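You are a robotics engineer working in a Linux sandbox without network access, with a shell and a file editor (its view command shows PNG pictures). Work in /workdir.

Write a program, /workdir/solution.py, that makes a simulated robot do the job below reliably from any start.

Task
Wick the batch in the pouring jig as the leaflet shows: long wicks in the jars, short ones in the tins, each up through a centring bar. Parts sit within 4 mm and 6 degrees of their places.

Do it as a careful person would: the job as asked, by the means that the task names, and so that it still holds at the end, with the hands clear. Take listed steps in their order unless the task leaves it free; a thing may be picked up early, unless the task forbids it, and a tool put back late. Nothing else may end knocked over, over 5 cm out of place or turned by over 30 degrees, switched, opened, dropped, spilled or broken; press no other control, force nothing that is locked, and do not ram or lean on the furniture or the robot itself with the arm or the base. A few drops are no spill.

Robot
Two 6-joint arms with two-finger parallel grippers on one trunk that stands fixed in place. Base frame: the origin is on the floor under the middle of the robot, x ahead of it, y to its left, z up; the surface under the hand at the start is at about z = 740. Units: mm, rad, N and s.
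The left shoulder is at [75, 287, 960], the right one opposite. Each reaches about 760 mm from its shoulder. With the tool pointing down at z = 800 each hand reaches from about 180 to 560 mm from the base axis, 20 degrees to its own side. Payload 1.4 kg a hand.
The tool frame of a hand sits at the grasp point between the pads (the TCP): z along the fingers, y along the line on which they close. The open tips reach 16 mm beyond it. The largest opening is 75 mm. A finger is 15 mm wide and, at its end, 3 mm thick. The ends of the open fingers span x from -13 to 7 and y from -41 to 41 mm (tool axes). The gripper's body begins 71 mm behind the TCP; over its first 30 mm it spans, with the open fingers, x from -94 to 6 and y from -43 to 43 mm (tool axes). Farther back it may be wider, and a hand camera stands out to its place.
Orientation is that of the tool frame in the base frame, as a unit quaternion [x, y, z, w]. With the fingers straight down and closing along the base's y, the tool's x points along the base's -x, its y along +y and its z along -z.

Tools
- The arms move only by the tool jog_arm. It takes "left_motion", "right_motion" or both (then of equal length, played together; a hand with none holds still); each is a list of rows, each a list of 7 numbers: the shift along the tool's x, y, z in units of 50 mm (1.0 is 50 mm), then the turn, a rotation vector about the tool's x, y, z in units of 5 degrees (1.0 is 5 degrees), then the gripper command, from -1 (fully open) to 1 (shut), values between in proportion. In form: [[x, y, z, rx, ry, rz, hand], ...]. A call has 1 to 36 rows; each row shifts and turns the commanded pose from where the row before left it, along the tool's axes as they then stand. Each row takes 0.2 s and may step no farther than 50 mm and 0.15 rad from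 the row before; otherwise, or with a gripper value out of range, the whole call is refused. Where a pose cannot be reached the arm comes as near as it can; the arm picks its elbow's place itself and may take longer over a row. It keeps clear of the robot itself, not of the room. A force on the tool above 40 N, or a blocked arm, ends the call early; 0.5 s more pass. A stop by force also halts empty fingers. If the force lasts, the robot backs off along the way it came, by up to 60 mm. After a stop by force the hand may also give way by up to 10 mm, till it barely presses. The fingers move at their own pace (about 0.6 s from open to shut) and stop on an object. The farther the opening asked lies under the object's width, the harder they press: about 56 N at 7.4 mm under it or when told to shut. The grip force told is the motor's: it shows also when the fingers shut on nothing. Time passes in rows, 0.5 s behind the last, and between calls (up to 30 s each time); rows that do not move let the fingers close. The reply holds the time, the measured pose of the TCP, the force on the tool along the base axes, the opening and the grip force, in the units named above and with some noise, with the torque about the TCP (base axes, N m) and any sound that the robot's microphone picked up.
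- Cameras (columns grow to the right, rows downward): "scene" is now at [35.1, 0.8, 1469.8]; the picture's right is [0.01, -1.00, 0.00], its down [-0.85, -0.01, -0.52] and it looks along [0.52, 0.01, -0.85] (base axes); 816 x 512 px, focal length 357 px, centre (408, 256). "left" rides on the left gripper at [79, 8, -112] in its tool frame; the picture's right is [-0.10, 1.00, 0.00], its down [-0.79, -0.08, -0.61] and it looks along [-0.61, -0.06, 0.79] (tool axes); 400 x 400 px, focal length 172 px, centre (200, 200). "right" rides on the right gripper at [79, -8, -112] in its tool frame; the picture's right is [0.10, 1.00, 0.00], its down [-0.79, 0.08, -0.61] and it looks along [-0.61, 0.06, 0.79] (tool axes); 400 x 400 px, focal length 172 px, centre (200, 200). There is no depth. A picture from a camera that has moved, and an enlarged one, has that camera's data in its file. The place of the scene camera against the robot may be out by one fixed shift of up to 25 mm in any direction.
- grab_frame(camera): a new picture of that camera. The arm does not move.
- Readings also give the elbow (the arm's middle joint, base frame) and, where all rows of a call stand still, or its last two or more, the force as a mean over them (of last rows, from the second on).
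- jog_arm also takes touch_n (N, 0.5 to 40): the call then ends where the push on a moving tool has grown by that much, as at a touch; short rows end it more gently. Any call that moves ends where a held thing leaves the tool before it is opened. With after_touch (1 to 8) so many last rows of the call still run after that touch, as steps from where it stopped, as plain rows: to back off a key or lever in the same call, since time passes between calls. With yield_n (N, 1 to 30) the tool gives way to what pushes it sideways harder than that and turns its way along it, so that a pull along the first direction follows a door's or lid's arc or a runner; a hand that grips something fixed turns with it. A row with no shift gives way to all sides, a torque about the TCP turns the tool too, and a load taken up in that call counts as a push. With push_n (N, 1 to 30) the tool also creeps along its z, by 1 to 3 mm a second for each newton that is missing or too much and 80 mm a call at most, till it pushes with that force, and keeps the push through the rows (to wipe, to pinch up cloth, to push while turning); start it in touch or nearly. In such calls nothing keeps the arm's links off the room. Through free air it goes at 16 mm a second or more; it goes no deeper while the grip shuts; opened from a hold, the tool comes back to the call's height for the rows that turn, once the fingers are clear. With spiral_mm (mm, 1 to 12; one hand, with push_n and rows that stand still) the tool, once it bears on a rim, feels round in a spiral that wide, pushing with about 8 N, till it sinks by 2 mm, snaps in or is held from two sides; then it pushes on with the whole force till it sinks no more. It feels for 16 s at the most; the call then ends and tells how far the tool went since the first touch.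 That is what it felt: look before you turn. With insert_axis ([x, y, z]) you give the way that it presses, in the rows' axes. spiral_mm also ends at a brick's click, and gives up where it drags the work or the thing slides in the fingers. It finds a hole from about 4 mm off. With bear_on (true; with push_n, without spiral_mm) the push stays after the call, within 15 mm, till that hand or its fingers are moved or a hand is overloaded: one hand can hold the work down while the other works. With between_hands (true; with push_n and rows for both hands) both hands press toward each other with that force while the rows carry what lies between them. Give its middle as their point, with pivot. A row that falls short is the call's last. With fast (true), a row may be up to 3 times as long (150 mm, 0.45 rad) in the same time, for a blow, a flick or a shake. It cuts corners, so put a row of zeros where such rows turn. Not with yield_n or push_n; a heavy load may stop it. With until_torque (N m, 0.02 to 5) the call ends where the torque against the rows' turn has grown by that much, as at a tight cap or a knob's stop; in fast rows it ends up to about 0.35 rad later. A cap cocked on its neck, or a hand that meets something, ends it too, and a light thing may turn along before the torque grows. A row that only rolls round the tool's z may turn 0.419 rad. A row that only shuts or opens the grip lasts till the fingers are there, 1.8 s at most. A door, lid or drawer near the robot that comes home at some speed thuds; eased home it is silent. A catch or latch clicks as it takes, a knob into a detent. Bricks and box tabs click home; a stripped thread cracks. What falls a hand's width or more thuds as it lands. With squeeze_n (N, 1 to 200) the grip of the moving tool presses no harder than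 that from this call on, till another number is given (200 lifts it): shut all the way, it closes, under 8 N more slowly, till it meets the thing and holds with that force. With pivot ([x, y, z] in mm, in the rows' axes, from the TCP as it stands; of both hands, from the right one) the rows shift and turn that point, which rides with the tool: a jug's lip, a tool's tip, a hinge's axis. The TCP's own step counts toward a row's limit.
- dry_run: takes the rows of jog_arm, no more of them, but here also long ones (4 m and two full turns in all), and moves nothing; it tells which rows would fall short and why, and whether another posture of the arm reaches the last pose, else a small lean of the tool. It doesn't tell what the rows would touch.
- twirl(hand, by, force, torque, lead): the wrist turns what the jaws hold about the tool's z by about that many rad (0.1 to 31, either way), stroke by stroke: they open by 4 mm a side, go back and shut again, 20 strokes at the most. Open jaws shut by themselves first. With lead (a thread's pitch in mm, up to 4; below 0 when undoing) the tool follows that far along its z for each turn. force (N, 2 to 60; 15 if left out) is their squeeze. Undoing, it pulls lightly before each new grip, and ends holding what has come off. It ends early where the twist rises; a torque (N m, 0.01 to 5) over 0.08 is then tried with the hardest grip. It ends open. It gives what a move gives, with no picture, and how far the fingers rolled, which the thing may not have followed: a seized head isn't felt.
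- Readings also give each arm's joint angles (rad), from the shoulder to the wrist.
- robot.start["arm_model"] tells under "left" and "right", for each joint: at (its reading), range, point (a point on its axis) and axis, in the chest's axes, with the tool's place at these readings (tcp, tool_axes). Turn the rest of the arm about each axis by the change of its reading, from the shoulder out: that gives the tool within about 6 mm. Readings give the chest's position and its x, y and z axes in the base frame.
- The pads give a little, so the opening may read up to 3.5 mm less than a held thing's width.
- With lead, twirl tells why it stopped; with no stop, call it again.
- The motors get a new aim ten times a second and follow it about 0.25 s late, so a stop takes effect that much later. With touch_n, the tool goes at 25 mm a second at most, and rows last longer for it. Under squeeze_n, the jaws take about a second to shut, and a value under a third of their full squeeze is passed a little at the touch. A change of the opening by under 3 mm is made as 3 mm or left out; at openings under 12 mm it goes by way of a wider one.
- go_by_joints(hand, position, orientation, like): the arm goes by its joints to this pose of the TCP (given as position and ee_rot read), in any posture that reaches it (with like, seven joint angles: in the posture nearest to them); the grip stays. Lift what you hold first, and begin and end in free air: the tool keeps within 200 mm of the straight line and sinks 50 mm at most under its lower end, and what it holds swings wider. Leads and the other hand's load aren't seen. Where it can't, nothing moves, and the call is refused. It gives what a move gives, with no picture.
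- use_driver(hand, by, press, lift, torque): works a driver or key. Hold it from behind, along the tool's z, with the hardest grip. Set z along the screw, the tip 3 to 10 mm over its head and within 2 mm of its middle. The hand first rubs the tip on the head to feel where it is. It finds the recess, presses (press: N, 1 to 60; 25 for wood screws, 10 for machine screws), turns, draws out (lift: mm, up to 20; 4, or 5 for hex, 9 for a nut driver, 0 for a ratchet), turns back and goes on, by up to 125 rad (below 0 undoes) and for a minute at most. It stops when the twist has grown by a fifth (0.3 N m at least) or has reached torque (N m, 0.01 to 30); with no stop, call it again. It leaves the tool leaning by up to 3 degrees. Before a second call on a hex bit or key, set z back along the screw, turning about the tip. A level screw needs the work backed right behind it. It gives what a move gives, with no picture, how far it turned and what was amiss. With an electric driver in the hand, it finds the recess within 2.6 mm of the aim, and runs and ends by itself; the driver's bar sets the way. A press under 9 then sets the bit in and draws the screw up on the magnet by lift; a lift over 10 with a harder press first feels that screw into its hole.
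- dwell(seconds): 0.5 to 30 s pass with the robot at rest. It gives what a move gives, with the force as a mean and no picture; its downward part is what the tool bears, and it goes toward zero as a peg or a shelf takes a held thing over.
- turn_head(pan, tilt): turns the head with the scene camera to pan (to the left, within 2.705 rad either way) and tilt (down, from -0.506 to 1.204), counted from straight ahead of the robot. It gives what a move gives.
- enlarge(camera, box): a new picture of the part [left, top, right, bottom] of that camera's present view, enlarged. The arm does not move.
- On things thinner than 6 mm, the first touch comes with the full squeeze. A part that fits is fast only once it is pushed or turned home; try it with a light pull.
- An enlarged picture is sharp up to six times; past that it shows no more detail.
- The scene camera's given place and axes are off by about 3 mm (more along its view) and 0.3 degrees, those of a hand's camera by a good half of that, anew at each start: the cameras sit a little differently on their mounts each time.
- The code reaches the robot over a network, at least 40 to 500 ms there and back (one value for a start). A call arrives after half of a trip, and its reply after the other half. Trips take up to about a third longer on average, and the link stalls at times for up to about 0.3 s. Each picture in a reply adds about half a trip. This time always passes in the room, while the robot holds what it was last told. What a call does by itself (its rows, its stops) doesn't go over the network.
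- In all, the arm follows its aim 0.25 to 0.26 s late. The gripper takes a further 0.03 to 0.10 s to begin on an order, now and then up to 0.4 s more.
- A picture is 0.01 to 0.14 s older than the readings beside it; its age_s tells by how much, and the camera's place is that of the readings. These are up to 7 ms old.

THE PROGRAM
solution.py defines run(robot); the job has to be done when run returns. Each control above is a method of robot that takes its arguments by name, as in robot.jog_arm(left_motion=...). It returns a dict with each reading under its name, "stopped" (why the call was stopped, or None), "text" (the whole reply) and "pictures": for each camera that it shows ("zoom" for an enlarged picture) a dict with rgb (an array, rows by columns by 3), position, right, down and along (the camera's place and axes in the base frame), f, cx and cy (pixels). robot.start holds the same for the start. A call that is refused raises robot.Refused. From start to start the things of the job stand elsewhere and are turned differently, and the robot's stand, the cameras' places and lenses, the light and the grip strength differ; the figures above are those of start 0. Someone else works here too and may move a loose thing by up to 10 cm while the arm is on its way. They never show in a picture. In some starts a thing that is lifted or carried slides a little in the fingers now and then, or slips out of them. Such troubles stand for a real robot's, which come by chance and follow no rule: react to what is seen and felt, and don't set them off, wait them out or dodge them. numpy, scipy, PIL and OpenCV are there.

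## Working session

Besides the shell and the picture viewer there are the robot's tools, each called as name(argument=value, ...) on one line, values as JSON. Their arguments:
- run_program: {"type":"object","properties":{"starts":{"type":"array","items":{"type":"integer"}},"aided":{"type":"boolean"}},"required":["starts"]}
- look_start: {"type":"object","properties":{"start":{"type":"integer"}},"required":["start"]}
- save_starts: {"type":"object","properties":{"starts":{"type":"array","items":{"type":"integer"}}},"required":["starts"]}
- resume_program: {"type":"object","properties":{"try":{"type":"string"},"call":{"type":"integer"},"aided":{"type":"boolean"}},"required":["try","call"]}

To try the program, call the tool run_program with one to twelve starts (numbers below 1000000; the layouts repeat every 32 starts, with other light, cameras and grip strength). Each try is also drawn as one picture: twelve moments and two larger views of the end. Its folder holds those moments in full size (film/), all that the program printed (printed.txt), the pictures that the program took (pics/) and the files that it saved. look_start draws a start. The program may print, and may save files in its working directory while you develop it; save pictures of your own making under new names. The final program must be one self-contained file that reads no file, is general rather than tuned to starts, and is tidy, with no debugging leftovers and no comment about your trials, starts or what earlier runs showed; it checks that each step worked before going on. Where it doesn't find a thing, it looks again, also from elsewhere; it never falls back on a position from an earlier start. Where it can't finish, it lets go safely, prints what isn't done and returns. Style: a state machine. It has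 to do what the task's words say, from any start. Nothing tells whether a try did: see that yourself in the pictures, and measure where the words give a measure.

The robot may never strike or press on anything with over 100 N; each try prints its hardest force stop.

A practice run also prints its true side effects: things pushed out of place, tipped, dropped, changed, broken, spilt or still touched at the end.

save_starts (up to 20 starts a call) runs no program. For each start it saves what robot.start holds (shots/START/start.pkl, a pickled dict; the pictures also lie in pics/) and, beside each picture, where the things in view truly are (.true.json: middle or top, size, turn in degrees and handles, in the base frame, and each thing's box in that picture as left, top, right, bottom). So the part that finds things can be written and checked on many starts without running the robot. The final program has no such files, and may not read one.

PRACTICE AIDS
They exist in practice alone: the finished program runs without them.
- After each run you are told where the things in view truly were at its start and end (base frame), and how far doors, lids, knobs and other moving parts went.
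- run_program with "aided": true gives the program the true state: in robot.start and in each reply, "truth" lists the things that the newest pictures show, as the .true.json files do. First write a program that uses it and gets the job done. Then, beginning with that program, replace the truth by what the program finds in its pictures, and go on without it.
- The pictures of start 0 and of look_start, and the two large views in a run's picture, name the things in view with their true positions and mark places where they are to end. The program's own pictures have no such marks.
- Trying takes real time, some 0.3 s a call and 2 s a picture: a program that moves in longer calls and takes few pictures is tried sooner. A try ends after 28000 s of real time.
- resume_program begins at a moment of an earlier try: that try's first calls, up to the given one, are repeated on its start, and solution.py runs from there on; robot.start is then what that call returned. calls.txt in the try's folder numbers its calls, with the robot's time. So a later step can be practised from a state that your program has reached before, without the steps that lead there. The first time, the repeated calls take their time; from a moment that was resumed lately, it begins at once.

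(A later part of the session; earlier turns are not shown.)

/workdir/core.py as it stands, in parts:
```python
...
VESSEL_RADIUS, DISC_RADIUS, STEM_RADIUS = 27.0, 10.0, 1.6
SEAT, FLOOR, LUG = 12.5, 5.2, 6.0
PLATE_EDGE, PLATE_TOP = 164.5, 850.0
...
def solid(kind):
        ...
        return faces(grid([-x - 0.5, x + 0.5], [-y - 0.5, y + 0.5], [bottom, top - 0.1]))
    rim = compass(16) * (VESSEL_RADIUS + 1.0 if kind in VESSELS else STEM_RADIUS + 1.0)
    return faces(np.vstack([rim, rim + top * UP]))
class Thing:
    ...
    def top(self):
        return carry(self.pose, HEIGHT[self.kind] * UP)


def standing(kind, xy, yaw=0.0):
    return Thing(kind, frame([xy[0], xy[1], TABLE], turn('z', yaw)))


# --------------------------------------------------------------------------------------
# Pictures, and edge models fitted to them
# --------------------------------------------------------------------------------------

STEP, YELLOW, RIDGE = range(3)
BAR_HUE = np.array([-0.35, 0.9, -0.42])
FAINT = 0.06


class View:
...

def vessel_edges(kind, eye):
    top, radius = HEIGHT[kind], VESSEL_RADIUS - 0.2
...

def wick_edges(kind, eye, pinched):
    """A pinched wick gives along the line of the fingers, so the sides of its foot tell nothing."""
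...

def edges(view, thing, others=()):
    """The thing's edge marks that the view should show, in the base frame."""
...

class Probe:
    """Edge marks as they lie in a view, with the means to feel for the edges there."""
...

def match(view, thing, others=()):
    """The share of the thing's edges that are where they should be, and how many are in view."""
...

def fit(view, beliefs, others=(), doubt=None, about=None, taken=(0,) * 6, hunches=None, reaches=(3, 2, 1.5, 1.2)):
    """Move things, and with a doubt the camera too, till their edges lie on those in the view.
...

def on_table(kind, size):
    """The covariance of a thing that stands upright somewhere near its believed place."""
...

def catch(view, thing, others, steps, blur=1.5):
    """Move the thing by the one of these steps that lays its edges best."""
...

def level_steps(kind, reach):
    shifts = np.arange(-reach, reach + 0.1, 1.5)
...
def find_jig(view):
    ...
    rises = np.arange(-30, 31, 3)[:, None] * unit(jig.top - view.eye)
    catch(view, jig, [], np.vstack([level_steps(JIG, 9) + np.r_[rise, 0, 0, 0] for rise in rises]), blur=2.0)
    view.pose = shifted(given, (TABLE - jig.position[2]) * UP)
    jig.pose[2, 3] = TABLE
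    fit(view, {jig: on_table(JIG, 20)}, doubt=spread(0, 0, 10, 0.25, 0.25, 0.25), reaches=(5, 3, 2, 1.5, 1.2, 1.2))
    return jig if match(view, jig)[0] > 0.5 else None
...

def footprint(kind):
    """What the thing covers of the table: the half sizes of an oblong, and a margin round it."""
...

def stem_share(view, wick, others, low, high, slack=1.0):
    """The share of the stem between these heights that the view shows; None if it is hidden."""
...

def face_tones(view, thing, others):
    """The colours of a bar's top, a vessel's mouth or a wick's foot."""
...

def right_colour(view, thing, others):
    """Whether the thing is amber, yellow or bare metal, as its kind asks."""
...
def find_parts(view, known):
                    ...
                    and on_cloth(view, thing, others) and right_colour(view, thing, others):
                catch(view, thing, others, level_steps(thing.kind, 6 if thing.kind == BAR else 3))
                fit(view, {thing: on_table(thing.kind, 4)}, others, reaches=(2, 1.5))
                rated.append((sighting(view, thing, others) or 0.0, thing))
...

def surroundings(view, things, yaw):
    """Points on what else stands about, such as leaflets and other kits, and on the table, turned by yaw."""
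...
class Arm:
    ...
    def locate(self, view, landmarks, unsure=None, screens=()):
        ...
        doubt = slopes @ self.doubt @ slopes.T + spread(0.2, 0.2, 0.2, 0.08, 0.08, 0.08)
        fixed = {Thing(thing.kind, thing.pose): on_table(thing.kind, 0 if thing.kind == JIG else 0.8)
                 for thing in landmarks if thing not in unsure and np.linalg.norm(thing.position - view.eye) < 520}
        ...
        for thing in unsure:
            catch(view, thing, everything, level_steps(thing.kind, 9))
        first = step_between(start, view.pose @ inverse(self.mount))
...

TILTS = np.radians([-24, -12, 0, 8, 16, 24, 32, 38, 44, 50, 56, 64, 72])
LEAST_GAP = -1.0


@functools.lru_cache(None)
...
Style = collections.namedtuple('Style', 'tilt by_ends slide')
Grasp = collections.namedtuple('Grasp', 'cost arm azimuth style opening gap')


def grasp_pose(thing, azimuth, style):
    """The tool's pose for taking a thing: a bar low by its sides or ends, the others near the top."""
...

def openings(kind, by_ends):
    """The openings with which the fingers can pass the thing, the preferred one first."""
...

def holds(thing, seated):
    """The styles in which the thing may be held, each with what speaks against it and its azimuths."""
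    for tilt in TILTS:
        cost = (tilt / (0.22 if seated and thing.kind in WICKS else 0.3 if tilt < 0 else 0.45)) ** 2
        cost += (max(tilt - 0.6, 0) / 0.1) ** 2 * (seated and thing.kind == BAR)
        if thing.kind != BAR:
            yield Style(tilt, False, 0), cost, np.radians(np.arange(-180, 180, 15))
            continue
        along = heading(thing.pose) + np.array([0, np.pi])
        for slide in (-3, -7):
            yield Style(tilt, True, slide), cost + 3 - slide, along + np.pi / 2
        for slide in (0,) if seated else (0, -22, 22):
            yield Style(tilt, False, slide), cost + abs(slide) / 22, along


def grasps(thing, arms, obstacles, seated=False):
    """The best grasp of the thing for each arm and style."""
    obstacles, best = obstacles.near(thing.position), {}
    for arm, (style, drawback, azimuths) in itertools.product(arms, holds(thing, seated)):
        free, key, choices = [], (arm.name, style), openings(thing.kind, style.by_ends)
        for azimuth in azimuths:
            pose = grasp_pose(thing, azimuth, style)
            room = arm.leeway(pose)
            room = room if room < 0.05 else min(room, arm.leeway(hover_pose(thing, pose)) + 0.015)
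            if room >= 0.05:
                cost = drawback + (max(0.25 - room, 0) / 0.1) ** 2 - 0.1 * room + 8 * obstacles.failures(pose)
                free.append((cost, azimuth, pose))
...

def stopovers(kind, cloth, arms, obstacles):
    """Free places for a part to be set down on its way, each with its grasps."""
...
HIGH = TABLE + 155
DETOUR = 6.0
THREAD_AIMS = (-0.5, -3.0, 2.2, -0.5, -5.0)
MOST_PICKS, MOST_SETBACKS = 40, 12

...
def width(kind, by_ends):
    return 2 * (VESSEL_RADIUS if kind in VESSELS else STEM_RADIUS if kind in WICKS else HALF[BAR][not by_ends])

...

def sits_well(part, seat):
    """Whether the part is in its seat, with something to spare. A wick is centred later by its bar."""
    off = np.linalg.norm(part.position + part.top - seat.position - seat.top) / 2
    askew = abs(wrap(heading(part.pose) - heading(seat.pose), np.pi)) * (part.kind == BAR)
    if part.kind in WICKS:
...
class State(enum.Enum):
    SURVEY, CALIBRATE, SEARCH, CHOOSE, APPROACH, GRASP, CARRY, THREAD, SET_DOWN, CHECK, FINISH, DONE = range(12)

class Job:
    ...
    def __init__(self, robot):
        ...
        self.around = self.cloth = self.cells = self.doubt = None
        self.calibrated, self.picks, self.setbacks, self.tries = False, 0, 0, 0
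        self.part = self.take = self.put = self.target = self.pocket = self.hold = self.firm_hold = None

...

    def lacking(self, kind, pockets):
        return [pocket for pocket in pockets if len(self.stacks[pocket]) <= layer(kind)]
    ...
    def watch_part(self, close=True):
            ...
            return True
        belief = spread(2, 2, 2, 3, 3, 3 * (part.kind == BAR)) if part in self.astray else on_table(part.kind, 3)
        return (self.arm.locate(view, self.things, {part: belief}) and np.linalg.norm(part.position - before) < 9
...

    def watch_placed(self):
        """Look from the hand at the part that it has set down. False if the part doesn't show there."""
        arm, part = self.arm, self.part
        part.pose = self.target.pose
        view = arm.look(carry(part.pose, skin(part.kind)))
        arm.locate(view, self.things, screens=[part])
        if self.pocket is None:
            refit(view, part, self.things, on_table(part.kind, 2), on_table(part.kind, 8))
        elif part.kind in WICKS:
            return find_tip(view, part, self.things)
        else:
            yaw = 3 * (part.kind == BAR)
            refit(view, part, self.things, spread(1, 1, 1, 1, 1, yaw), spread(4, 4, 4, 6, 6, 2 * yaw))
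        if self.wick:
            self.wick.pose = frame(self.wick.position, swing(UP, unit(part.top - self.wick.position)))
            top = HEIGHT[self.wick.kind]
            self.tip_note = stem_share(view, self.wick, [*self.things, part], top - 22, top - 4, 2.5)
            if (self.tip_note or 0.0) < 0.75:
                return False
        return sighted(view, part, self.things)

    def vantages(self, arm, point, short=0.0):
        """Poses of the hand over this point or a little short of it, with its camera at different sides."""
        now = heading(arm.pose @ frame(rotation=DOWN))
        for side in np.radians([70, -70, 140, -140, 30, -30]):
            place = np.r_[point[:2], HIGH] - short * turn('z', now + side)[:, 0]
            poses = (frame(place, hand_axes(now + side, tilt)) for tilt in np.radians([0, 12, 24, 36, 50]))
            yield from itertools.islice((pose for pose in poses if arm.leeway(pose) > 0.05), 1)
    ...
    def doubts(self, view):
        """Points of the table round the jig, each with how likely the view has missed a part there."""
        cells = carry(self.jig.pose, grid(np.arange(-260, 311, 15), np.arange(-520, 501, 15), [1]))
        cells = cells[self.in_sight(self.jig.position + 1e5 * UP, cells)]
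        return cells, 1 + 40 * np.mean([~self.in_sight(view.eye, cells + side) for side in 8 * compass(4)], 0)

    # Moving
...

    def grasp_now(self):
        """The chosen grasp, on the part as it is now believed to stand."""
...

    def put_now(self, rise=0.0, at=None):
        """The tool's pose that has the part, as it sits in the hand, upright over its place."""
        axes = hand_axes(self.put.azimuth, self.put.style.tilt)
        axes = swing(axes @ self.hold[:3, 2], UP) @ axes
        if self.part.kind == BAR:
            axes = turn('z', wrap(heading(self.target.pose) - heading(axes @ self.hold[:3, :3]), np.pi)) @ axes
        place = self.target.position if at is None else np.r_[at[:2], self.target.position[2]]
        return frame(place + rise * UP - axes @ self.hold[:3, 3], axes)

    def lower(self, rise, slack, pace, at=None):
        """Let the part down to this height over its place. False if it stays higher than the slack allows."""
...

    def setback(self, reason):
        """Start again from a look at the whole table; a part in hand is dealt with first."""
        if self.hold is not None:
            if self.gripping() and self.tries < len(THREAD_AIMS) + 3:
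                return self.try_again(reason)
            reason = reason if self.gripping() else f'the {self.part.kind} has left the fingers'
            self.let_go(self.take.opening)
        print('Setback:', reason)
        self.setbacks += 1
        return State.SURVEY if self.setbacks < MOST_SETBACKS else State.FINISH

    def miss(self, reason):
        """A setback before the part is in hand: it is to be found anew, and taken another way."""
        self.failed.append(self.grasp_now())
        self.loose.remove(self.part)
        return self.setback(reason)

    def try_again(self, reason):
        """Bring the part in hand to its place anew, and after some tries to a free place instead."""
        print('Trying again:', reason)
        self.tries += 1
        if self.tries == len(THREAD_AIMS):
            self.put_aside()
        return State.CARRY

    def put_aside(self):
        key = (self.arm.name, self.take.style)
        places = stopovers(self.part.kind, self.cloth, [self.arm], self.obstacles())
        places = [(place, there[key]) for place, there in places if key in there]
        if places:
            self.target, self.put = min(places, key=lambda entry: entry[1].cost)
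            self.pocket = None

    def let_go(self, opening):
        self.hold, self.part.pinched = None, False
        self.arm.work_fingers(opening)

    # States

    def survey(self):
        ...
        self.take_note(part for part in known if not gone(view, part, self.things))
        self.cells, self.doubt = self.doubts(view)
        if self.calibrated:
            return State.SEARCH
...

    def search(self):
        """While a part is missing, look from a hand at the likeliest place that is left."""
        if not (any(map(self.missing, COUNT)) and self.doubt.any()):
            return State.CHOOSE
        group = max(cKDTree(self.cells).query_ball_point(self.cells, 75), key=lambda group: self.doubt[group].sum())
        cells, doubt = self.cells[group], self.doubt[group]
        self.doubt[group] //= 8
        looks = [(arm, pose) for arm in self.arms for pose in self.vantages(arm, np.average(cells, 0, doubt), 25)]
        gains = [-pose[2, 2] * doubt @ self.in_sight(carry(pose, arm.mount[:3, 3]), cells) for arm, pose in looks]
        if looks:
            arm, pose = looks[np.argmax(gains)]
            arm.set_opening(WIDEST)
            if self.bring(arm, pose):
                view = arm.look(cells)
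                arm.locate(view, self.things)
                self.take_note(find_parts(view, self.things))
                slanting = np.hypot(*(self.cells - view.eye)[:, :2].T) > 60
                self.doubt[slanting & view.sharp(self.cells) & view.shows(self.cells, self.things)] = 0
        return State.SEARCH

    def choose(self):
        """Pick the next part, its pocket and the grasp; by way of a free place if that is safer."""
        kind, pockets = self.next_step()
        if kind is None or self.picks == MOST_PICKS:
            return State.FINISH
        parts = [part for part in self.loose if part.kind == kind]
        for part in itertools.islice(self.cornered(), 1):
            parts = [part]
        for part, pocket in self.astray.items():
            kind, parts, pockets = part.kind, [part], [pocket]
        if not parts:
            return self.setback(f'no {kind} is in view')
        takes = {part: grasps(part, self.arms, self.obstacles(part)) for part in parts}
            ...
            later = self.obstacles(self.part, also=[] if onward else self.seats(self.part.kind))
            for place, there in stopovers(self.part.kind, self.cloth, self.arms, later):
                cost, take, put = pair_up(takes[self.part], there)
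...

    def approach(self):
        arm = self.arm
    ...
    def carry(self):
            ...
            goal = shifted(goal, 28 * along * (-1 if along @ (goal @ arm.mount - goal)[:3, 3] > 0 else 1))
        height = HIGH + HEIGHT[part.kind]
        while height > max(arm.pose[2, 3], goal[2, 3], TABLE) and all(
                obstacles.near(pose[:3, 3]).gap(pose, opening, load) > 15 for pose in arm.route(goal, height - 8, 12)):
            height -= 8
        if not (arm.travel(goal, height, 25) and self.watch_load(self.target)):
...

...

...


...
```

View /workdir/v/m.png

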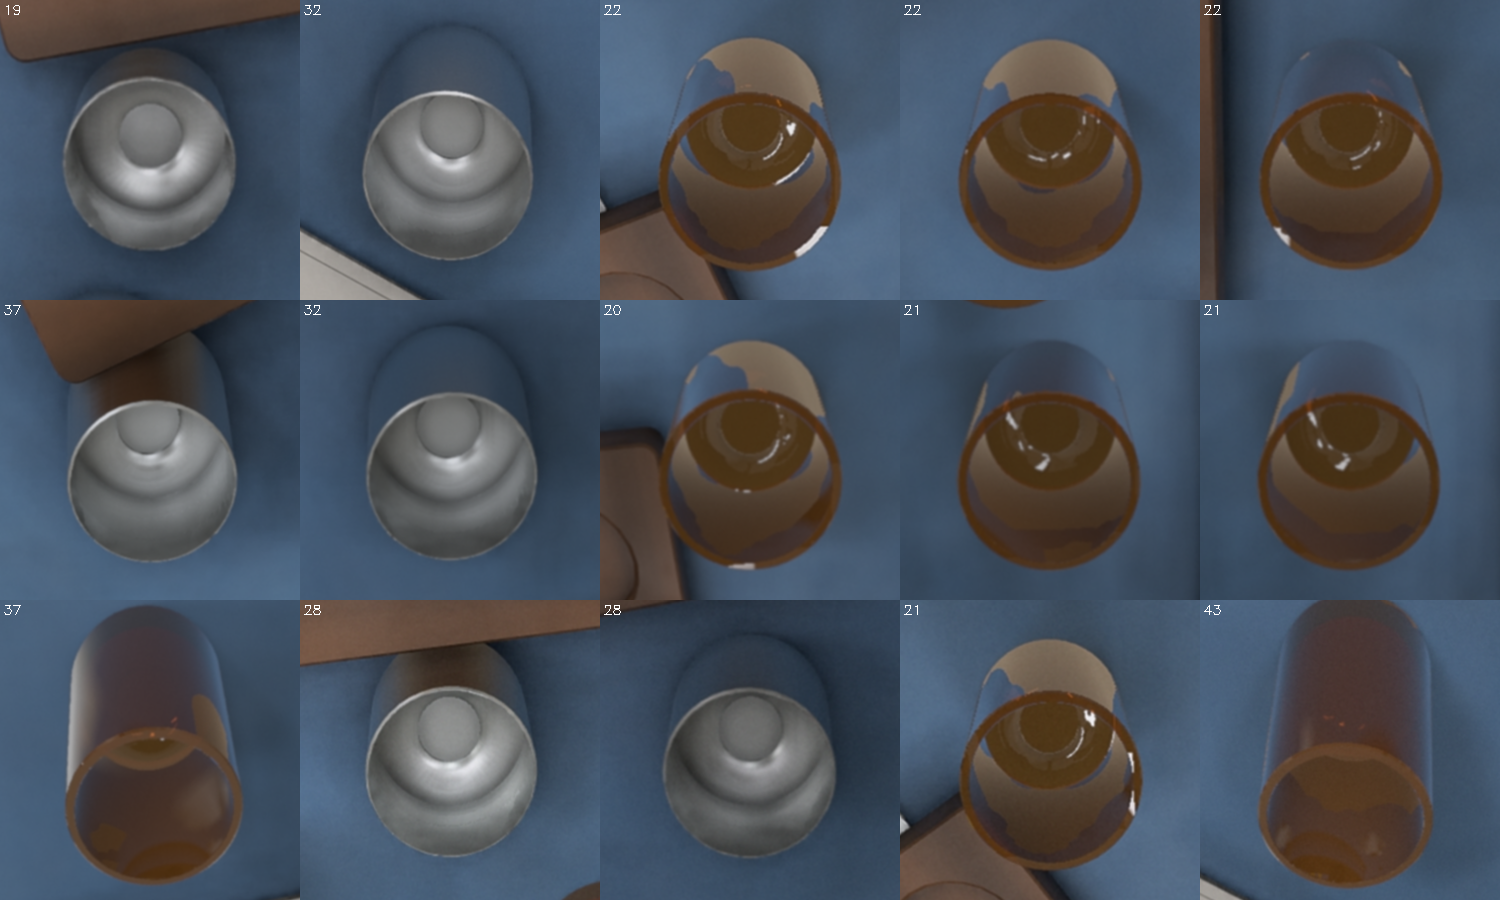

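```bash
cd /workdir; export OMP_NUM_THREADS=1 OPENBLAS_NUM_THREADS=1; rm -rf src_v20b; cp -r src src_v20b; python - <<'EOF'
from ed import *
# geometry
sub(G,'''        return carry(self.pose, HEIGHT[self.kind] * UP)

''','''        return carry(self.pose, HEIGHT[self.kind] * UP)

    @property
    def middle(self):
        return (self.position + self.top) / 2

    @property
    def toppled(self):
        return self.pose[2, 2] < 0.5

    @property
    def bearing(self):
        """The direction in which the top lies from the foot."""
        return np.arctan2(self.pose[1, 2], self.pose[0, 2])

''')
sub(G,'''    return Thing(kind, frame([xy[0], xy[1], TABLE], turn('z', yaw)))
''','''    return Thing(kind, frame([xy[0], xy[1], TABLE], turn('z', yaw)))


def lying(kind, xy, bearing):
    """A vessel or a wick on its side, with its middle over this place."""
    dip = np.arcsin((FOOT[kind] - GIRTH[kind]) / HEIGHT[kind])
    axes = turn('z', bearing) @ turn('y', np.pi / 2 + dip)
    return Thing(kind, frame(np.r_[xy[:2] - HEIGHT[kind] / 2 * axes[:2, 2], TABLE + FOOT[kind]], axes))
''')
sub(G,"SEAT, FLOOR, LUG =","""FOOT = {JAR: VESSEL_RADIUS, TIN: VESSEL_RADIUS, LONG_WICK: DISC_RADIUS, SHORT_WICK: DISC_RADIUS}
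GIRTH = {JAR: VESSEL_RADIUS, TIN: VESSEL_RADIUS, LONG_WICK: STEM_RADIUS, SHORT_WICK: STEM_RADIUS}
SEAT, FLOOR, LUG =""")
sub(G,"    rim = compass(16) * (VESSEL_RADIUS + 1.0 if kind in VESSELS else STEM_RADIUS + 1.0)","    rim = compass(16) * (GIRTH[kind] + 1.0)")
# vision
between(V,"def vessel_edges","def wick_edges",'''def jar_lip():
    return ring(HEIGHT[JAR] * UP, VESSEL_RADIUS - 2.9, 40)


def vessel_edges(kind, eye):
    top, radius = HEIGHT[kind], VESSEL_RADIUS - 0.2
    marks = [ring((top - 0.5) * UP, radius, 60, None if eye[2] > top else eye, (0.1, 2))]
    if kind == JAR and eye[2] > top:
        marks.append(jar_lip())
    away = np.hypot(*eye[:2])
    if away > radius + 5:
        marks.append(ring(1.2 * UP, radius + 0.2, 48, None if eye[2] < 0 else eye, (0.1, 2)))
        for side in (-1, 1):
            out = turn('z', side * np.arccos(radius / away)) @ (eye * [1, 1, 0]) / away
            marks.append(line(radius * out + 3 * UP, radius * out + (top - 3) * UP, int(top / 4), out))
    return np.vstack(marks)


''')
between(V,"def edges(view","class Probe",'''def in_view(view, thing, marks, others):
    """Those of these marks of the thing that the view should show, in the base frame."""
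    marks[:, :9] = (marks[:, :9].reshape(-1, 3) @ thing.pose[:3, :3].T).reshape(-1, 9)
    marks[:, :3] += thing.position
    return marks[view.shows(marks[:, :3], [other for other in others if other is not thing])]


def edges(view, thing, others=()):
    eye, kind = carry(inverse(thing.pose), view.eye), thing.kind
    marks = (jig_edges(eye) if kind == JIG else bar_edges(eye) if kind == BAR else
             vessel_edges(kind, eye) if kind in VESSELS else
             wick_edges(kind, eye, thing.pinched) if kind in WICKS else finger_edges())
    return in_view(view, thing, marks, others)


''')
between(V,"def match(view","def fit(view",'''def agreement(view, marks):
    """The share of these marks that lie on edges."""
    if len(marks) < 8:
        return 0.0
    probe = Probe(view, marks)
    offset, strength = probe.seek(2.0)
    near = np.abs(offset) < 0.5 + 0.5 * probe.grain / probe.scale
    return float(np.mean(near & (strength > FAINT)))


def match(view, thing, others=()):
    """The share of the thing's edges that are where they should be, and how many are in view."""
    marks = edges(view, thing, others)
    return agreement(view, marks), len(marks)


''')
between(V,"def on_table(","def catch(",'''def on_table(thing, size):
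    """The covariance of a thing that rests on the table somewhere near its believed place."""
    return spread(size, size, 0, 0, 0, 2 * size if thing.kind in HALF or thing.toppled else 0)


''')
between(V,"def level_steps(",None,'''def level_steps(thing, reach):
    shifts, yaws = np.arange(-reach, reach + 0.1, 1.5), [-8, -4, 0, 4, 8] if thing.kind == BAR or thing.toppled else [0]
    return grid(shifts, shifts, [0], [0], [0], np.radians(yaws))

''')
sub(F,"level_steps(JIG, 9)","level_steps(jig, 9)"); sub(F,"on_table(JIG, 20)","on_table(jig, 20)")
sub(F,"level_steps(thing.kind,","level_steps(thing,"); sub(F,"on_table(thing.kind, 4)","on_table(thing, 4)")
sub(A,"on_table(thing.kind, 0 if","on_table(thing, 0 if"); sub(A,"level_steps(thing.kind, 9)","level_steps(thing, 9)")
sub(J,"on_table(part.kind,","on_table(part,",0)
# find
between(F,"def footprint(kind)","def stem_share",'''def footprint(thing):
    """What the thing covers of the table: the pose and half sizes of an oblong, and a margin round it."""
    if thing.toppled:
        return frame(thing.middle, turn('z', thing.bearing)), (HEIGHT[thing.kind] / 2, GIRTH[thing.kind]), 0.0
    return thing.pose, HALF.get(thing.kind, (0, 0)), FOOT.get(thing.kind, 0.0)


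def footprint_gap(one, other):
    """Roughly how far apart two things stand (below 0 where they would overlap)."""
    (pose, half, margin), (other_pose, other_half, other_margin) = footprint(one), footprint(other)
    points = grid(*(np.linspace(-size, size, int(size / 3) + 1) for size in half), [0])
    beyond = np.abs(carry(inverse(other_pose) @ pose, points)[:, :2]) - other_half
    return (np.hypot(*np.maximum(beyond, 0).T) + np.minimum(beyond.max(1), 0)).min() - margin - other_margin


''')
between(F,"def face_tones","def right_colour",'''def face_points(kind):
    """Points on a bar's top, in a vessel's mouth or on a wick's foot."""
    if kind == BAR:
        return grid(np.linspace(-30, 30, 10), [-5, 5], [HEIGHT[BAR]])
    if kind in VESSELS:
        return np.vstack([compass(12) * radius for radius in (8, 19)]) + HEIGHT[kind] * UP
    return compass(12) * 6.5 + UP


def face_tones(view, thing, others):
    """The colours of the thing's face, or of the flank of a vessel that lies on its side."""
    if not thing.toppled:
        return tones(view, thing, others, face_points(thing.kind))
    flank = compass(12 * (thing.kind in VESSELS)) * 10 + HEIGHT[thing.kind] / 2 * UP
    return tones(view, thing, others, flank)


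''')
sub(F,"def surroundings(",'''def find_toppled(view, kind, known, clutter):
    """The likeliest vessel or wick of this kind that lies on its side, as a list of one or none."""
    mm, pace = (2.0, 10) if kind in VESSELS else (1.0, 3)
    flat = plan_view(view, (FOOT[kind] + GIRTH[kind]) / 2, mm)
    places = oblongs(is_amber(flat) if kind == JAR else ~is_table(flat), (HEIGHT[kind] / 2, GIRTH[kind]),
                     np.radians(np.arange(0, 180, pace)), mm, 0.6)
    guesses = (lying(kind, xy, yaw + flip) for xy, yaw in places for flip in (0, np.pi)
               if np.hypot(*(clutter[:, :2] - xy).T).min(initial=np.inf) > 15)
    rated = []
    for thing in itertools.islice((thing for thing in guesses if view.sharp(thing.middle[None])[0]
                                   and all(footprint_gap(thing, other) > -8 for other in known)), 16):
        for size in (8, 3):
            refit(view, thing, known, on_table(thing, size))
        rated.append(((sighting(view, thing, known) or 0.0) * right_colour(view, thing, known), thing))
    return [thing for share, thing in sorted(rated, key=lambda entry: -entry[0])[:1] if share > 0.6]


def find_mouth(view, vessel, others):
    """Turn a lying vessel the right way round, by whether the view from along it shows its mouth or its foot."""
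    ways = [lying(vessel.kind, vessel.middle, vessel.bearing + flip) for flip in (0, np.pi)]
    away, toward = sorted(ways, key=lambda way: way.pose[:3, 2] @ (view.eye - way.middle))
    others = [other for other in others if other is not vessel]
    if vessel.kind == JAR:
        hollow = agreement(view, in_view(view, toward, jar_lip(), others)) > 0.5
    else:
        tone = tones(view, toward, others, face_points(TIN))
        hollow = is_table(tone).sum() < len(tone) / 2
    vessel.pose = (toward if hollow else away).pose


def surroundings(''')
# plan
sub(P,"""TILTS = np.radians([-24, -12, 0, 8, 16, 24, 32, 38, 44, 50, 56, 64, 72])
LEAST_GAP = -1.0""","""TILTS = np.radians([-50, -44, -38, -32, -24, -12, 0, 8, 16, 24, 32, 38, 44, 50, 56, 64, 72])
LYING_TILTS = np.radians([-114, -90, -66, -50, -44, -38, 50, 56, 64, 90, 114, 132])
LOW_PINCH = 45.0
LEAST_GAP = -1.0""")
between(P,"def grasp_pose(","def openings(",'''def tip_height(pose):
    return carry(pose, [[-5, 0, 16], [7.5, 0, 16]])[:, 2].min()


def grasp_pose(thing, azimuth, style):
    """The tool's pose for taking a thing: a bar low by its sides or ends, the others near the top.

    The style's slide moves the grasp along a bar, or names a lower height on a wick's stem.
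    """
    axes = hand_axes(azimuth, style.tilt)
    if thing.kind == BAR:
        rise = 2.5 + 8 * np.cos(style.tilt) + 7.5 * abs(np.sin(style.tilt))
        point = rise * UP - 8 * axes[:, 2] + style.slide * turn('z', azimuth)[:, 0]
    else:
        point = (style.slide or HEIGHT[thing.kind] - (13 if thing.kind == JAR else 10)) * UP
    pose = frame(thing.position, swing(UP, thing.pose[:3, 2])) @ frame(point, axes)
    return shifted(pose, max(TABLE - tip_height(pose), 0) * UP)


def hover_pose(thing, pose):
    """The pose straight above a grasp at which the fingertips are well over the thing."""
    top = TABLE + 2 * FOOT[thing.kind] if thing.toppled else thing.top[2]
    return shifted(pose, (top + 20 - tip_height(pose)) * UP)


''')
between(P,"def holds(","def grasps(",'''def holds(thing, seated):
    """The styles in which the thing may be held, each with what speaks against it and its azimuths.

    Tilts count from the thing's own axis, so one style can take it lying and put it down upright.
    """
    if thing.toppled:
        for tilt in LYING_TILTS:
            style = Style(tilt, False, LOW_PINCH * (thing.kind in WICKS))
            yield style, ((abs(tilt) - np.pi / 2) / 0.45) ** 2, [thing.bearing + np.pi * (tilt < 0)]
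        return
    all_round, along = np.radians(np.arange(-180, 180, 15)), heading(thing.pose) + np.array([0, np.pi])
    for tilt in TILTS:
        cost = (tilt / (0.22 if seated and thing.kind in WICKS else 0.3 if tilt < 0 else 0.45)) ** 2
        if thing.kind != BAR:
            yield Style(tilt, False, 0), cost, all_round
            if thing.kind in WICKS and tilt in LYING_TILTS and not seated:
                yield Style(tilt, False, LOW_PINCH), cost + 5, all_round
            continue
        cost += (max(tilt - 0.6, 0) / 0.1) ** 2 * seated
        for slide in (-3, -7):
            yield Style(tilt, True, slide), cost + 3 - slide, along + np.pi / 2
        for slide in (0,) if seated else (0, -22, 22):
            yield Style(tilt, False, slide), cost + abs(slide) / 22, along


''')
between(P,"def stopovers(",None,'''def stopovers(part, cloth, arms, obstacles):
    """Free places for a part to be set down on its way; a toppled one may first be laid another way round."""
    def has_room(place):
        return nearest.query(carry(place.pose, skin(place.kind))[:, :2])[0].min() > 12

    nearest = cKDTree(obstacles.points[:, :2])
    for spot in free_spots(cloth, obstacles, 16):
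        yaws = np.radians(np.arange(-90, 90, 30)) if part.kind == BAR else [0.0]
        for place in filter(has_room, (standing(part.kind, spot, yaw) for yaw in yaws)):
            upright = grasps(place, arms, obstacles)
            yield Stopover(place, upright, upright, DETOUR)
            bearings = np.radians(np.arange(0, 360, 45)) if part.toppled else []
            for laid in filter(has_room, (lying(part.kind, spot, bearing) for bearing in bearings)):
                there = grasps(laid, arms, obstacles)
                yield Stopover(laid, there, upright, 2 * DETOUR + pair_up(there, upright)[0])

''')
sub(P,"LEAST_GAP = -1.0\n","LEAST_GAP = -1.0\nDETOUR = 6.0\n"); sub(J,"DETOUR = 6.0\n","")
sub(P,"Grasp = collections.namedtuple('Grasp', 'cost arm azimuth style opening gap')\n","Grasp = collections.namedtuple('Grasp', 'cost arm azimuth style opening gap')\nStopover = collections.namedtuple('Stopover', 'place grasps upright_grasps cost')\n")
EOF
./build.sh; python -c "import core"
```

```text
(no output)
```

```bash
cd /workdir; export OMP_NUM_THREADS=1 OPENBLAS_NUM_THREADS=1; python - <<'EOF'
from ed import *
sub(J,"MOST_PICKS, MOST_SETBACKS = 40, 12","MOST_PICKS, MOST_SETBACKS, MOST_SEARCHES = 40, 12, 60")
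sub(J,"    return 2 * (VESSEL_RADIUS if kind in VESSELS else STEM_RADIUS if kind in WICKS else HALF[BAR][not by_ends])","    return 2 * (HALF[BAR][not by_ends] if kind == BAR else GIRTH[kind])")
sub(J,"    off = np.linalg.norm(part.position + part.top - seat.position - seat.top) / 2\n","    off = np.linalg.norm(part.middle - seat.middle)\n")
sub(J,"    SURVEY, CALIBRATE, SEARCH, CHOOSE, APPROACH, GRASP, CARRY, THREAD, SET_DOWN, CHECK, FINISH, DONE = range(12)",
"""    (SURVEY, CALIBRATE, SEARCH, EXAMINE, CHOOSE, APPROACH, GRASP, CARRY, THREAD, SET_DOWN, CHECK, REVIEW,
     FINISH, DONE) = range(14)""")
sub(J,"""        self.calibrated, self.picks, self.setbacks, self.tries = False, 0, 0, 0
        self.part = self.take = self.put""","""        self.calibrated, self.unreviewed = False, list(range(5))
        self.picks = self.setbacks = self.searches = self.tries = 0
        self.arm = self.part = self.take = self.put""")
sub(J,'''    @property
    def arm(self):
        return self.take.arm

''','')
sub(J,'''    def lacking(self''','''    def take_note_of_toppled(self, view):
        """Once parts have been handled, one that is missing may have fallen over."""
        for kind in (*VESSELS, *WICKS):
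            if self.picks and self.missing(kind):
                self.take_note(find_toppled(view, kind, self.things, self.around))

    def lacking(self''')
between(J,"    def watch_placed(self):","    def vantages(",'''    def watch_placed(self):
        """Look from the hand at the part that it has set down. False if the part doesn't show there."""
        arm, part = self.arm, self.part
        part.pose = self.target.pose
        view = arm.look(carry(part.pose, skin(part.kind)))
        arm.locate(view, self.things, screens=[part])
        if self.pocket is None:
            refit(view, part, self.things, on_table(part, 2), on_table(part, 8))
        elif part.kind in WICKS:
            return find_tip(view, part, self.things)
        else:
            refit(view, part, self.things, *in_seat(part.kind))
        return sighted(view, part, self.things)

    def threaded(self, view):
        """Whether the view shows the wick, if there is one, coming up through the part."""
        if not self.wick:
            return True
        wick = Thing(self.wick.kind, frame(self.wick.position, swing(UP, unit(self.part.top - self.wick.position))))
        top, others = HEIGHT[wick.kind], [thing for thing in [*self.things, self.part] if thing is not self.wick]
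        self.tip_note = stem_share(view, wick, others, top - 22, top - 4, 2.5)
        if (self.tip_note or 0.0) < 0.75:
            return False
        self.wick.pose = wick.pose
        return True

''')
sub(J,"def sits_well(",'''def in_seat(kind):
    """Covariances of a step of a vessel or bar that has been let go: seated, or caught on a rim."""
    yaw = 3 * (kind == BAR)
    return spread(1, 1, 1, 1, 1, yaw), spread(4, 4, 4, 6, 6, 2 * yaw)


def sits_well(''')
sub(J,'''        """Points of the table round the jig, each with how likely the view has missed a part there."""''','''        """Points of the table round the jig, each with how likely the view has missed a part there."""''')
sub(J,"""        return cells, 1 + 40 * np.mean([~self.in_sight(view.eye, cells + side) for side in 8 * compass(4)], 0)
""","""        doubt = 1 + 40 * np.mean([~self.in_sight(view.eye, cells + side) for side in 8 * compass(4)], 0)
        if self.part is not None:
            doubt += 60 * (np.hypot(*(cells - self.part.position)[:, :2].T) < 130)
        return cells, doubt
""")
sub(J,"    def grasp_now(self):",'''    def bring_camera(self, point, short, merit):
        """Take that hand near the point whose camera can get the place of most merit."""
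        looks = [(arm, pose) for arm in self.arms for pose in self.vantages(arm, point, short)]
        if not looks:
            return False
        merits = [-pose[2, 2] * merit(carry(pose, arm.mount[:3, 3])) for arm, pose in looks]
        self.arm, pose = looks[np.argmax(merits)]
        self.arm.set_opening(WIDEST)
        return self.bring(self.arm, pose)

    def grasp_now(self):''')
between(J,"    def put_now(","    def lower(",'''    def put_now(self, rise=0.0, at=None):
        """The tool's pose that has the part, as it sits in the hand, squarely over its place."""
        axes = grasp_pose(self.target, self.put.azimuth, self.put.style)[:3, :3]
        axes = swing(axes @ self.hold[:3, 2], self.target.pose[:3, 2]) @ axes
        if self.part.kind == BAR:
            axes = turn('z', wrap(heading(self.target.pose) - heading(axes @ self.hold[:3, :3]), np.pi)) @ axes
        place = self.target.position if at is None else np.r_[at[:2], self.target.position[2]]
        return frame(place + rise * UP - axes @ self.hold[:3, 3], axes)

''')
between(J,"    def setback(","    def try_again(",'''    def setback(self, reason):
        """Start again from a look at the whole table; a part in hand is dealt with first."""
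        if self.hold is not None and self.gripping() and self.tries < len(THREAD_AIMS) + 3:
            return self.try_again(reason)
        self.setbacks += 1
        state = State.SURVEY
        if self.hold is not None:
            reason = reason if self.gripping() else f'the {self.part.kind} has left the fingers'
            if np.hypot(*((self.arm.pose @ self.hold)[:2, 3] - self.target.position[:2])) < 15:
                state = State.CHECK
            self.let_go(self.take.opening)
        print('Setback:', reason)
        return state if self.setbacks < MOST_SETBACKS else State.FINISH

    def miss(self, reason):
        """A setback before the part is in hand: it is to be found anew, and taken another way."""
        self.failed.append(self.grasp_now())
        self.loose.remove(self.part)
        state = self.setback(reason)
        if self.part in self.astray and state is State.SURVEY:
            self.pocket = self.astray.pop(self.part)
            self.target, state = self.seat(self.part.kind, self.pocket), State.CHECK
        return state

''')
between(J,"    def put_aside(","    # States",'''    def put_aside(self):
        key = (self.arm.name, self.take.style)
        stops = [stop for stop in stopovers(self.part, self.cloth, [self.arm], self.obstacles()) if key in stop.grasps]
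        if stops:
            stop = min(stops, key=lambda stop: stop.cost + stop.grasps[key].cost)
            self.target, self.put, self.pocket = stop.place, stop.grasps[key], None

    def let_go(self, opening):
        self.hold, self.part.pinched = None, False
        self.arm.work_fingers(opening)

''')
sub(J,"""        self.cells, self.doubt = self.doubts(view)
""","""        self.take_note_of_toppled(view)
        self.cells, self.doubt = self.doubts(view)
""")
between(J,"    def search(self):","    def choose(",'''    def search(self):
        """While a part is missing, look from a hand at the likeliest place that is left."""
        if not (any(map(self.missing, COUNT)) and self.doubt.any() and self.searches < MOST_SEARCHES):
            return State.EXAMINE
        self.searches += 1
        group = max(cKDTree(self.cells).query_ball_point(self.cells, 75), key=lambda group: self.doubt[group].sum())
        cells, doubt = self.cells[group], self.doubt[group]
        self.doubt[group] //= 8
        if self.bring_camera(np.average(cells, 0, doubt), 25, lambda eye: doubt @ self.in_sight(eye, cells)):
            view = self.arm.look(cells)
            self.arm.locate(view, self.things)
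            self.take_note(find_parts(view, self.things))
            self.take_note_of_toppled(view)
            slanting = np.hypot(*(self.cells - view.eye)[:, :2].T) > 60
            self.doubt[slanting & view.sharp(self.cells) & view.shows(self.cells, self.things)] = 0
        return State.SEARCH

    def examine(self):
        """Look along each vessel that lies on its side, to tell its mouth from its foot."""
        for part in [part for part in self.loose if part.toppled and part.kind in VESSELS]:
            def end_on(eye):
                facing = unit(eye - part.middle) @ part.pose[:3, 2]
                end = part.middle + np.sign(facing) * (HEIGHT[part.kind] / 2 + 3) * part.pose[:3, 2]
                return abs(facing) * self.in_sight(eye, end + 20 * np.outer([-1, 0, 1], UP)).mean()

            if self.bring_camera(part.middle, 120, end_on):
                view = self.arm.look(carry(part.pose, skin(part.kind)))
                self.arm.locate(view, self.things, {part: on_table(part, 3)})
                find_mouth(view, part, self.things)
        return State.CHOOSE

''')
sub(J,"""        if kind is None or self.picks == MOST_PICKS:
            return State.FINISH
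""","""        if kind is None:
            return State.REVIEW
        if self.picks == MOST_PICKS:
            return State.FINISH
""")
between(J,"            for place, there in stopovers(self.part.kind","    def approach(",'''            for stop in stopovers(self.part, self.cloth, self.arms, later):
                cost, take, put = pair_up(takes[self.part], stop.grasps)
                cost += stop.cost + (pair_up(stop.upright_grasps, onward)[0] if onward else least_cost(stop.upright_grasps))
                if cost < best:
                    best, self.take, self.put, self.target, self.pocket = cost, take, put, stop.place, None
        if not np.isfinite(best):
            return self.setback(f'no hand can take the {self.part.kind}')
        self.arm, self.picks = self.take.arm, self.picks + 1
        return State.APPROACH

''')
sub(J,"""        height = HIGH + HEIGHT[part.kind]
        while height > max(arm.pose[2, 3], goal[2, 3], TABLE) and all(""","""        height, lowest = HIGH + HEIGHT[part.kind], max(arm.pose[2, 3], goal[2, 3], TABLE) + 25 * part.toppled
        while height > lowest and all(""")
sub(J,"""            return self.setback('the arm was stopped on its way')
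        if self.wick:
            return State.THREAD""","""            return self.setback('the arm was stopped on its way')
        if self.wick:
            return State.THREAD""")
between(J,"        self.let_go(self.put.opening)\n","def run(robot)",'''        self.let_go(self.put.opening)
        arm.glide(hover_pose(max([self.target, *self.stack], key=lambda thing: thing.top[2]), arm.pose), 10)
        return State.CHECK

    def check(self):
        """See that the part is where it should be, from other sides if need be."""
        arm, part, seen = self.arm, self.part, None
        for pose in [None, *itertools.islice(self.vantages(arm, self.target.position), 3)]:
            if (pose is None or arm.travel(pose, HIGH, 45)) and self.watch_placed():
                seen = part.pose
                if self.pocket is None or sits_well(part, self.target) and self.threaded(arm.view):
                    (self.loose if self.pocket is None else self.stack).append(part)
                    return State.CHOOSE
        if seen is None:
            return self.setback(f'the {part.kind} does not show at its place')
        print(f'Trying again: the {part.kind} sits badly')
        part.pose, self.astray[part] = seen, self.pocket
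        self.loose.append(part)
        return State.CHOOSE

    def review(self):
        """With the hands clear, see from the head that the bars still sit well; a hand checks any that may not."""
        for arm in self.arms:
            self.park(arm)
        view = self.look_from_head(self.jig)
        while self.unreviewed:
            self.pocket = self.unreviewed.pop()
            self.part, self.target = self.stack.pop(), self.seat(BAR, self.pocket)
            refit(view, self.part, self.things, *in_seat(BAR))
            if not (sighted(view, self.part, self.things) and sits_well(self.part, self.target)):
                self.bring_camera(self.target.position, 0, lambda eye: 1)
                return State.CHECK
            self.stack.append(self.part)
        return State.FINISH

    def finish(self):
        for arm in self.arms:
            self.park(arm)
        return State.DONE


''')
sub(J,"""        if not (arm.travel(goal, height, 25) and self.watch_load(self.target)):
            return self.setback('the arm was stopped on its way')
""","""        arrived = arm.travel(goal, height, 25)
        if arrived and self.tries % 2:
            arm.renew_aim()
        if not (arrived and self.watch_load(self.target)):
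            return self.setback('the arm was stopped on its way')
""")
sub(H,"'Style', 'Plan')","'Style', 'Stopover')")
sub(H,"'inspect', 'review'","'examine', 'review'")
sub(H,"+ ' tip %s' % (job.wick and getattr(job, 'tip_note', ''),)","")
sub(H,"_wrap(Job, 'choose', _chosen)","""_wrap(Job, 'choose', _chosen)
_wrap(Job, 'threaded', lambda job, r, *a: job.wick and _say('  threaded', r, job.tip_note))
_wrap(Job, 'examine', lambda job, r, *a: [_say('#%d TOPPLED' % _G.n, p.kind, p.middle, np.degrees(p.bearing), _true(p)) for p in job.loose if p.toppled])""")
EOF
cat >> dev.py <<'EOF'
_snapshot=snapshot
def snapshot(rec,n,what=None):
    job,R,w=_snapshot(rec,n,what)
    if 'arm' not in job.__dict__: job.arm=job.take.arm if job.take else None; job.searches=0; job.unreviewed=list(range(5))
    return job,R,w
EOF
./build.sh; cat > t48.py <<'EOF'
# head review of the bars at the end of recorded runs
from dev import *
for d in sorted(glob.glob(sys.argv[1])):
    run=os.path.basename(d); rec=record(run)
    S=[s for s in rec[2] if s[1] in('finish','review')]
    if not S: continue
    job,R,_=snapshot(rec,S[0][0],S[0][1]); k=R.n
    try:
        while not (rec[1][k][0]=='enlarge' and rec[1][k][1]['camera']=='scene'): k+=1
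    except IndexError: continue
    v=View([reply(l[2])['pictures']['zoom'] for l in rec[1][k:k+6]]); v.pose=job.head_fix@v.pose; v.screen(frame(job.base),PLATE_FACES); v.tone-=colour_cast(v); out=[]
    for p,st in enumerate(job.stacks):
        if len(st)<3: continue
        bar=st.pop(); seat=job.seat(BAR,p); refit(v,bar,job.things,*in_seat(BAR))
        out.append('%s %.2f %.1f/%.1f/%.1f'%('ok' if sighted(v,bar,job.things) and sits_well(bar,seat) else 'BAD',sighting(v,bar,job.things) or 0,np.linalg.norm(bar.middle-seat.middle),np.degrees(lean(bar.pose)),np.degrees(wrap(heading(bar.pose)-heading(seat.pose),np.pi)))); st.append(bar)
    print(run,' | '.join(out))
EOF
python t48.py 'runs/020_*'; cat > t49.py <<'EOF'
from dev import *
ims=[]
rec=record('020_start74'); job,v=head(rec,180); job.take_note(find_parts(v,job.things)); t0=time.process_time()
for kind in (JAR,TIN,LONG_WICK,SHORT_WICK):
    F=find_toppled(v,kind,job.things,job.around); print(kind,[(f.middle,np.degrees(f.bearing),sighting(v,f,job.things)) for f in F],time.process_time()-t0)
    if kind==JAR: jar=F[0]
ims.append(crop(v,[jar],jar,70,400))
for n,w,_ in rec[2]:
    if w=='search' and 185<n<330:
        try: job,v=hand(rec,n)
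        except Exception as e: continue
        if v.shows(jar.middle[None])[0] and v.depth(jar.middle)<330:
            F=find_toppled(v,JAR,job.things,job.around); t=Thing(JAR,jar.pose); refit(v,t,job.things,on_table(t,4))
            ways=[lying(JAR,t.middle,t.bearing+f) for f in (0,np.pi)]; tw=max(ways,key=lambda way: way.pose[:3,2]@(v.eye-way.middle))
            a=agreement(v,in_view(v,tw,jar_lip(),job.things)); find_mouth(v,t,job.things)
            print(n,v.sharp(jar.middle[None]),[(f.middle,np.degrees(f.bearing)) for f in F],'facing %.2f lip %.2f'%(unit(v.eye-t.middle)@t.pose[:3,2],a),t.middle,np.degrees(t.bearing),sighting(v,t,job.things))
            ims.append(label(crop(v,[t],t,70,400),n))
save('v/m.png',ims,4)
EOF
python t49.py
```

```text
020_start65 ok 0.69 3.5/0.4/0.9 | ok 1.00 1.9/0.1/-0.4 | ok 0.87 0.5/0.6/1.3 | ok 0.97 1.6/0.2/0.5 | ok 0.85 1.1/0.1/1.7
020_start66 ok 0.93 0.9/0.1/-0.9 | ok 1.00 0.8/0.7/-0.1 | ok 0.96 1.3/0.7/0.1 | ok 1.00 2.0/0.8/0.8 | ok 0.84 1.2/0.6/-0.1
020_start68 ok 0.97 1.2/0.2/-0.6 | ok 1.00 1.7/0.2/-0.3 | ok 0.89 1.0/0.4/-0.7 | ok 1.00 2.0/0.2/-0.7 | ok 0.86 0.6/0.3/0.5
020_start70 ok 0.84 1.5/0.1/-0.1 | ok 1.00 1.4/0.2/-0.3 | ok 0.96 0.4/0.4/-0.9 | ok 1.00 0.9/0.5/0.1 | ok 0.87 0.8/0.9/-0.4
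020_start71 ok 0.89 1.5/0.2/-0.7 | ok 0.91 1.6/0.4/-0.4 | BAD 0.91 1.8/5.8/-1.2 | ok 0.99 0.4/0.1/0.5 | ok 0.86 1.7/0.4/0.3
020_start72 ok 0.95 1.5/0.2/-0.9 | ok 1.00 1.3/0.6/1.1 | ok 0.93 1.2/0.3/-0.7 | ok 1.00 0.9/0.3/0.1 | ok 0.88 0.7/0.7/0.3
020_start73 
020_start75 ok 0.97 1.0/0.5/-0.9 | BAD 0.97 0.9/5.2/0.4 | ok 0.85 1.2/0.3/0.1 | ok 1.00 1.0/0.1/0.1 | ok 0.86 1.1/0.6/0.9
020_start81 ok 0.93 1.3/1.1/-0.6 | ok 1.00 0.4/0.4/-0.5 | ok 0.85 1.0/0.3/-0.1 | ok 0.98 0.4/0.5/-0.4
020_start82 ok 0.76 2.0/0.8/-1.1 | ok 0.99 1.9/0.2/-0.3 | ok 0.90 1.0/0.4/1.2 | ok 0.91 1.1/0.2/-0.0 | ok 0.84 1.0/0.8/0.8
020_start90 ok 0.79 0.9/0.3/-1.3 | ok 1.00 1.7/0.2/-0.5 | BAD 0.88 1.8/7.9/-1.1 | ok 1.00 0.3/0.2/0.0 | ok 0.86 1.5/0.2/0.1
jar [(array([293.7 , 351.24, 767.  ]), np.float64(-53.68295083668181), 0.8974358974358975)] 0.37789898300000013
tin [] 1.347113909
long wick [(array([ 624.96, -163.43,  745.8 ]), np.float64(-16.2706750328702), 0.9285714285714286)] 5.549785924
short wick [(array([ 611.4 , -159.33,  745.8 ]), np.float64(-16.029282019283215), 1.0)] 8.654859707
196 [ True] [(array([294.06, 352.84, 767.  ]), np.float64(-53.49808854564926))] facing -0.40 lip 0.50 [294.09 352.82 767.  ] -53.554046573744685 0.6851851851851852
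211 [False] [] facing 0.01 lip 0.57 [295.24 352.43 767.  ] -54.43769111026417 0.7571428571428571
230 [False] [] facing 0.37 lip 0.78 [295.27 353.41 767.  ] -53.36102913651564 0.7664233576642335
241 [ True] [(array([295.2 , 351.65, 767.  ]), np.float64(126.12255765248025))] facing 0.15 lip 1.00 [294.59 352.31 767.  ] -53.98626172642633 0.896774193548387
277 [False] [] facing 0.30 lip 0.85 [295.9  353.35 767.  ] -54.02099563509944 0.7806451612903226
309 [False] [] facing -0.85 lip 0.40 [294.78 351.72 767.  ] 125.9153477279144 0.7037037037037037
312 [ True] [(array([294.18, 352.05, 767.  ]), np.float64(-54.8270093618141))] facing 0.06 lip 0.60 [294.13 352.03 767.  ] 125.37794448532641 0.6790123456790124
323 [False] [] facing 0.40 lip 0.93 [294.38 351.61 767.  ] -53.92755588668435 0.9285714285714286
```

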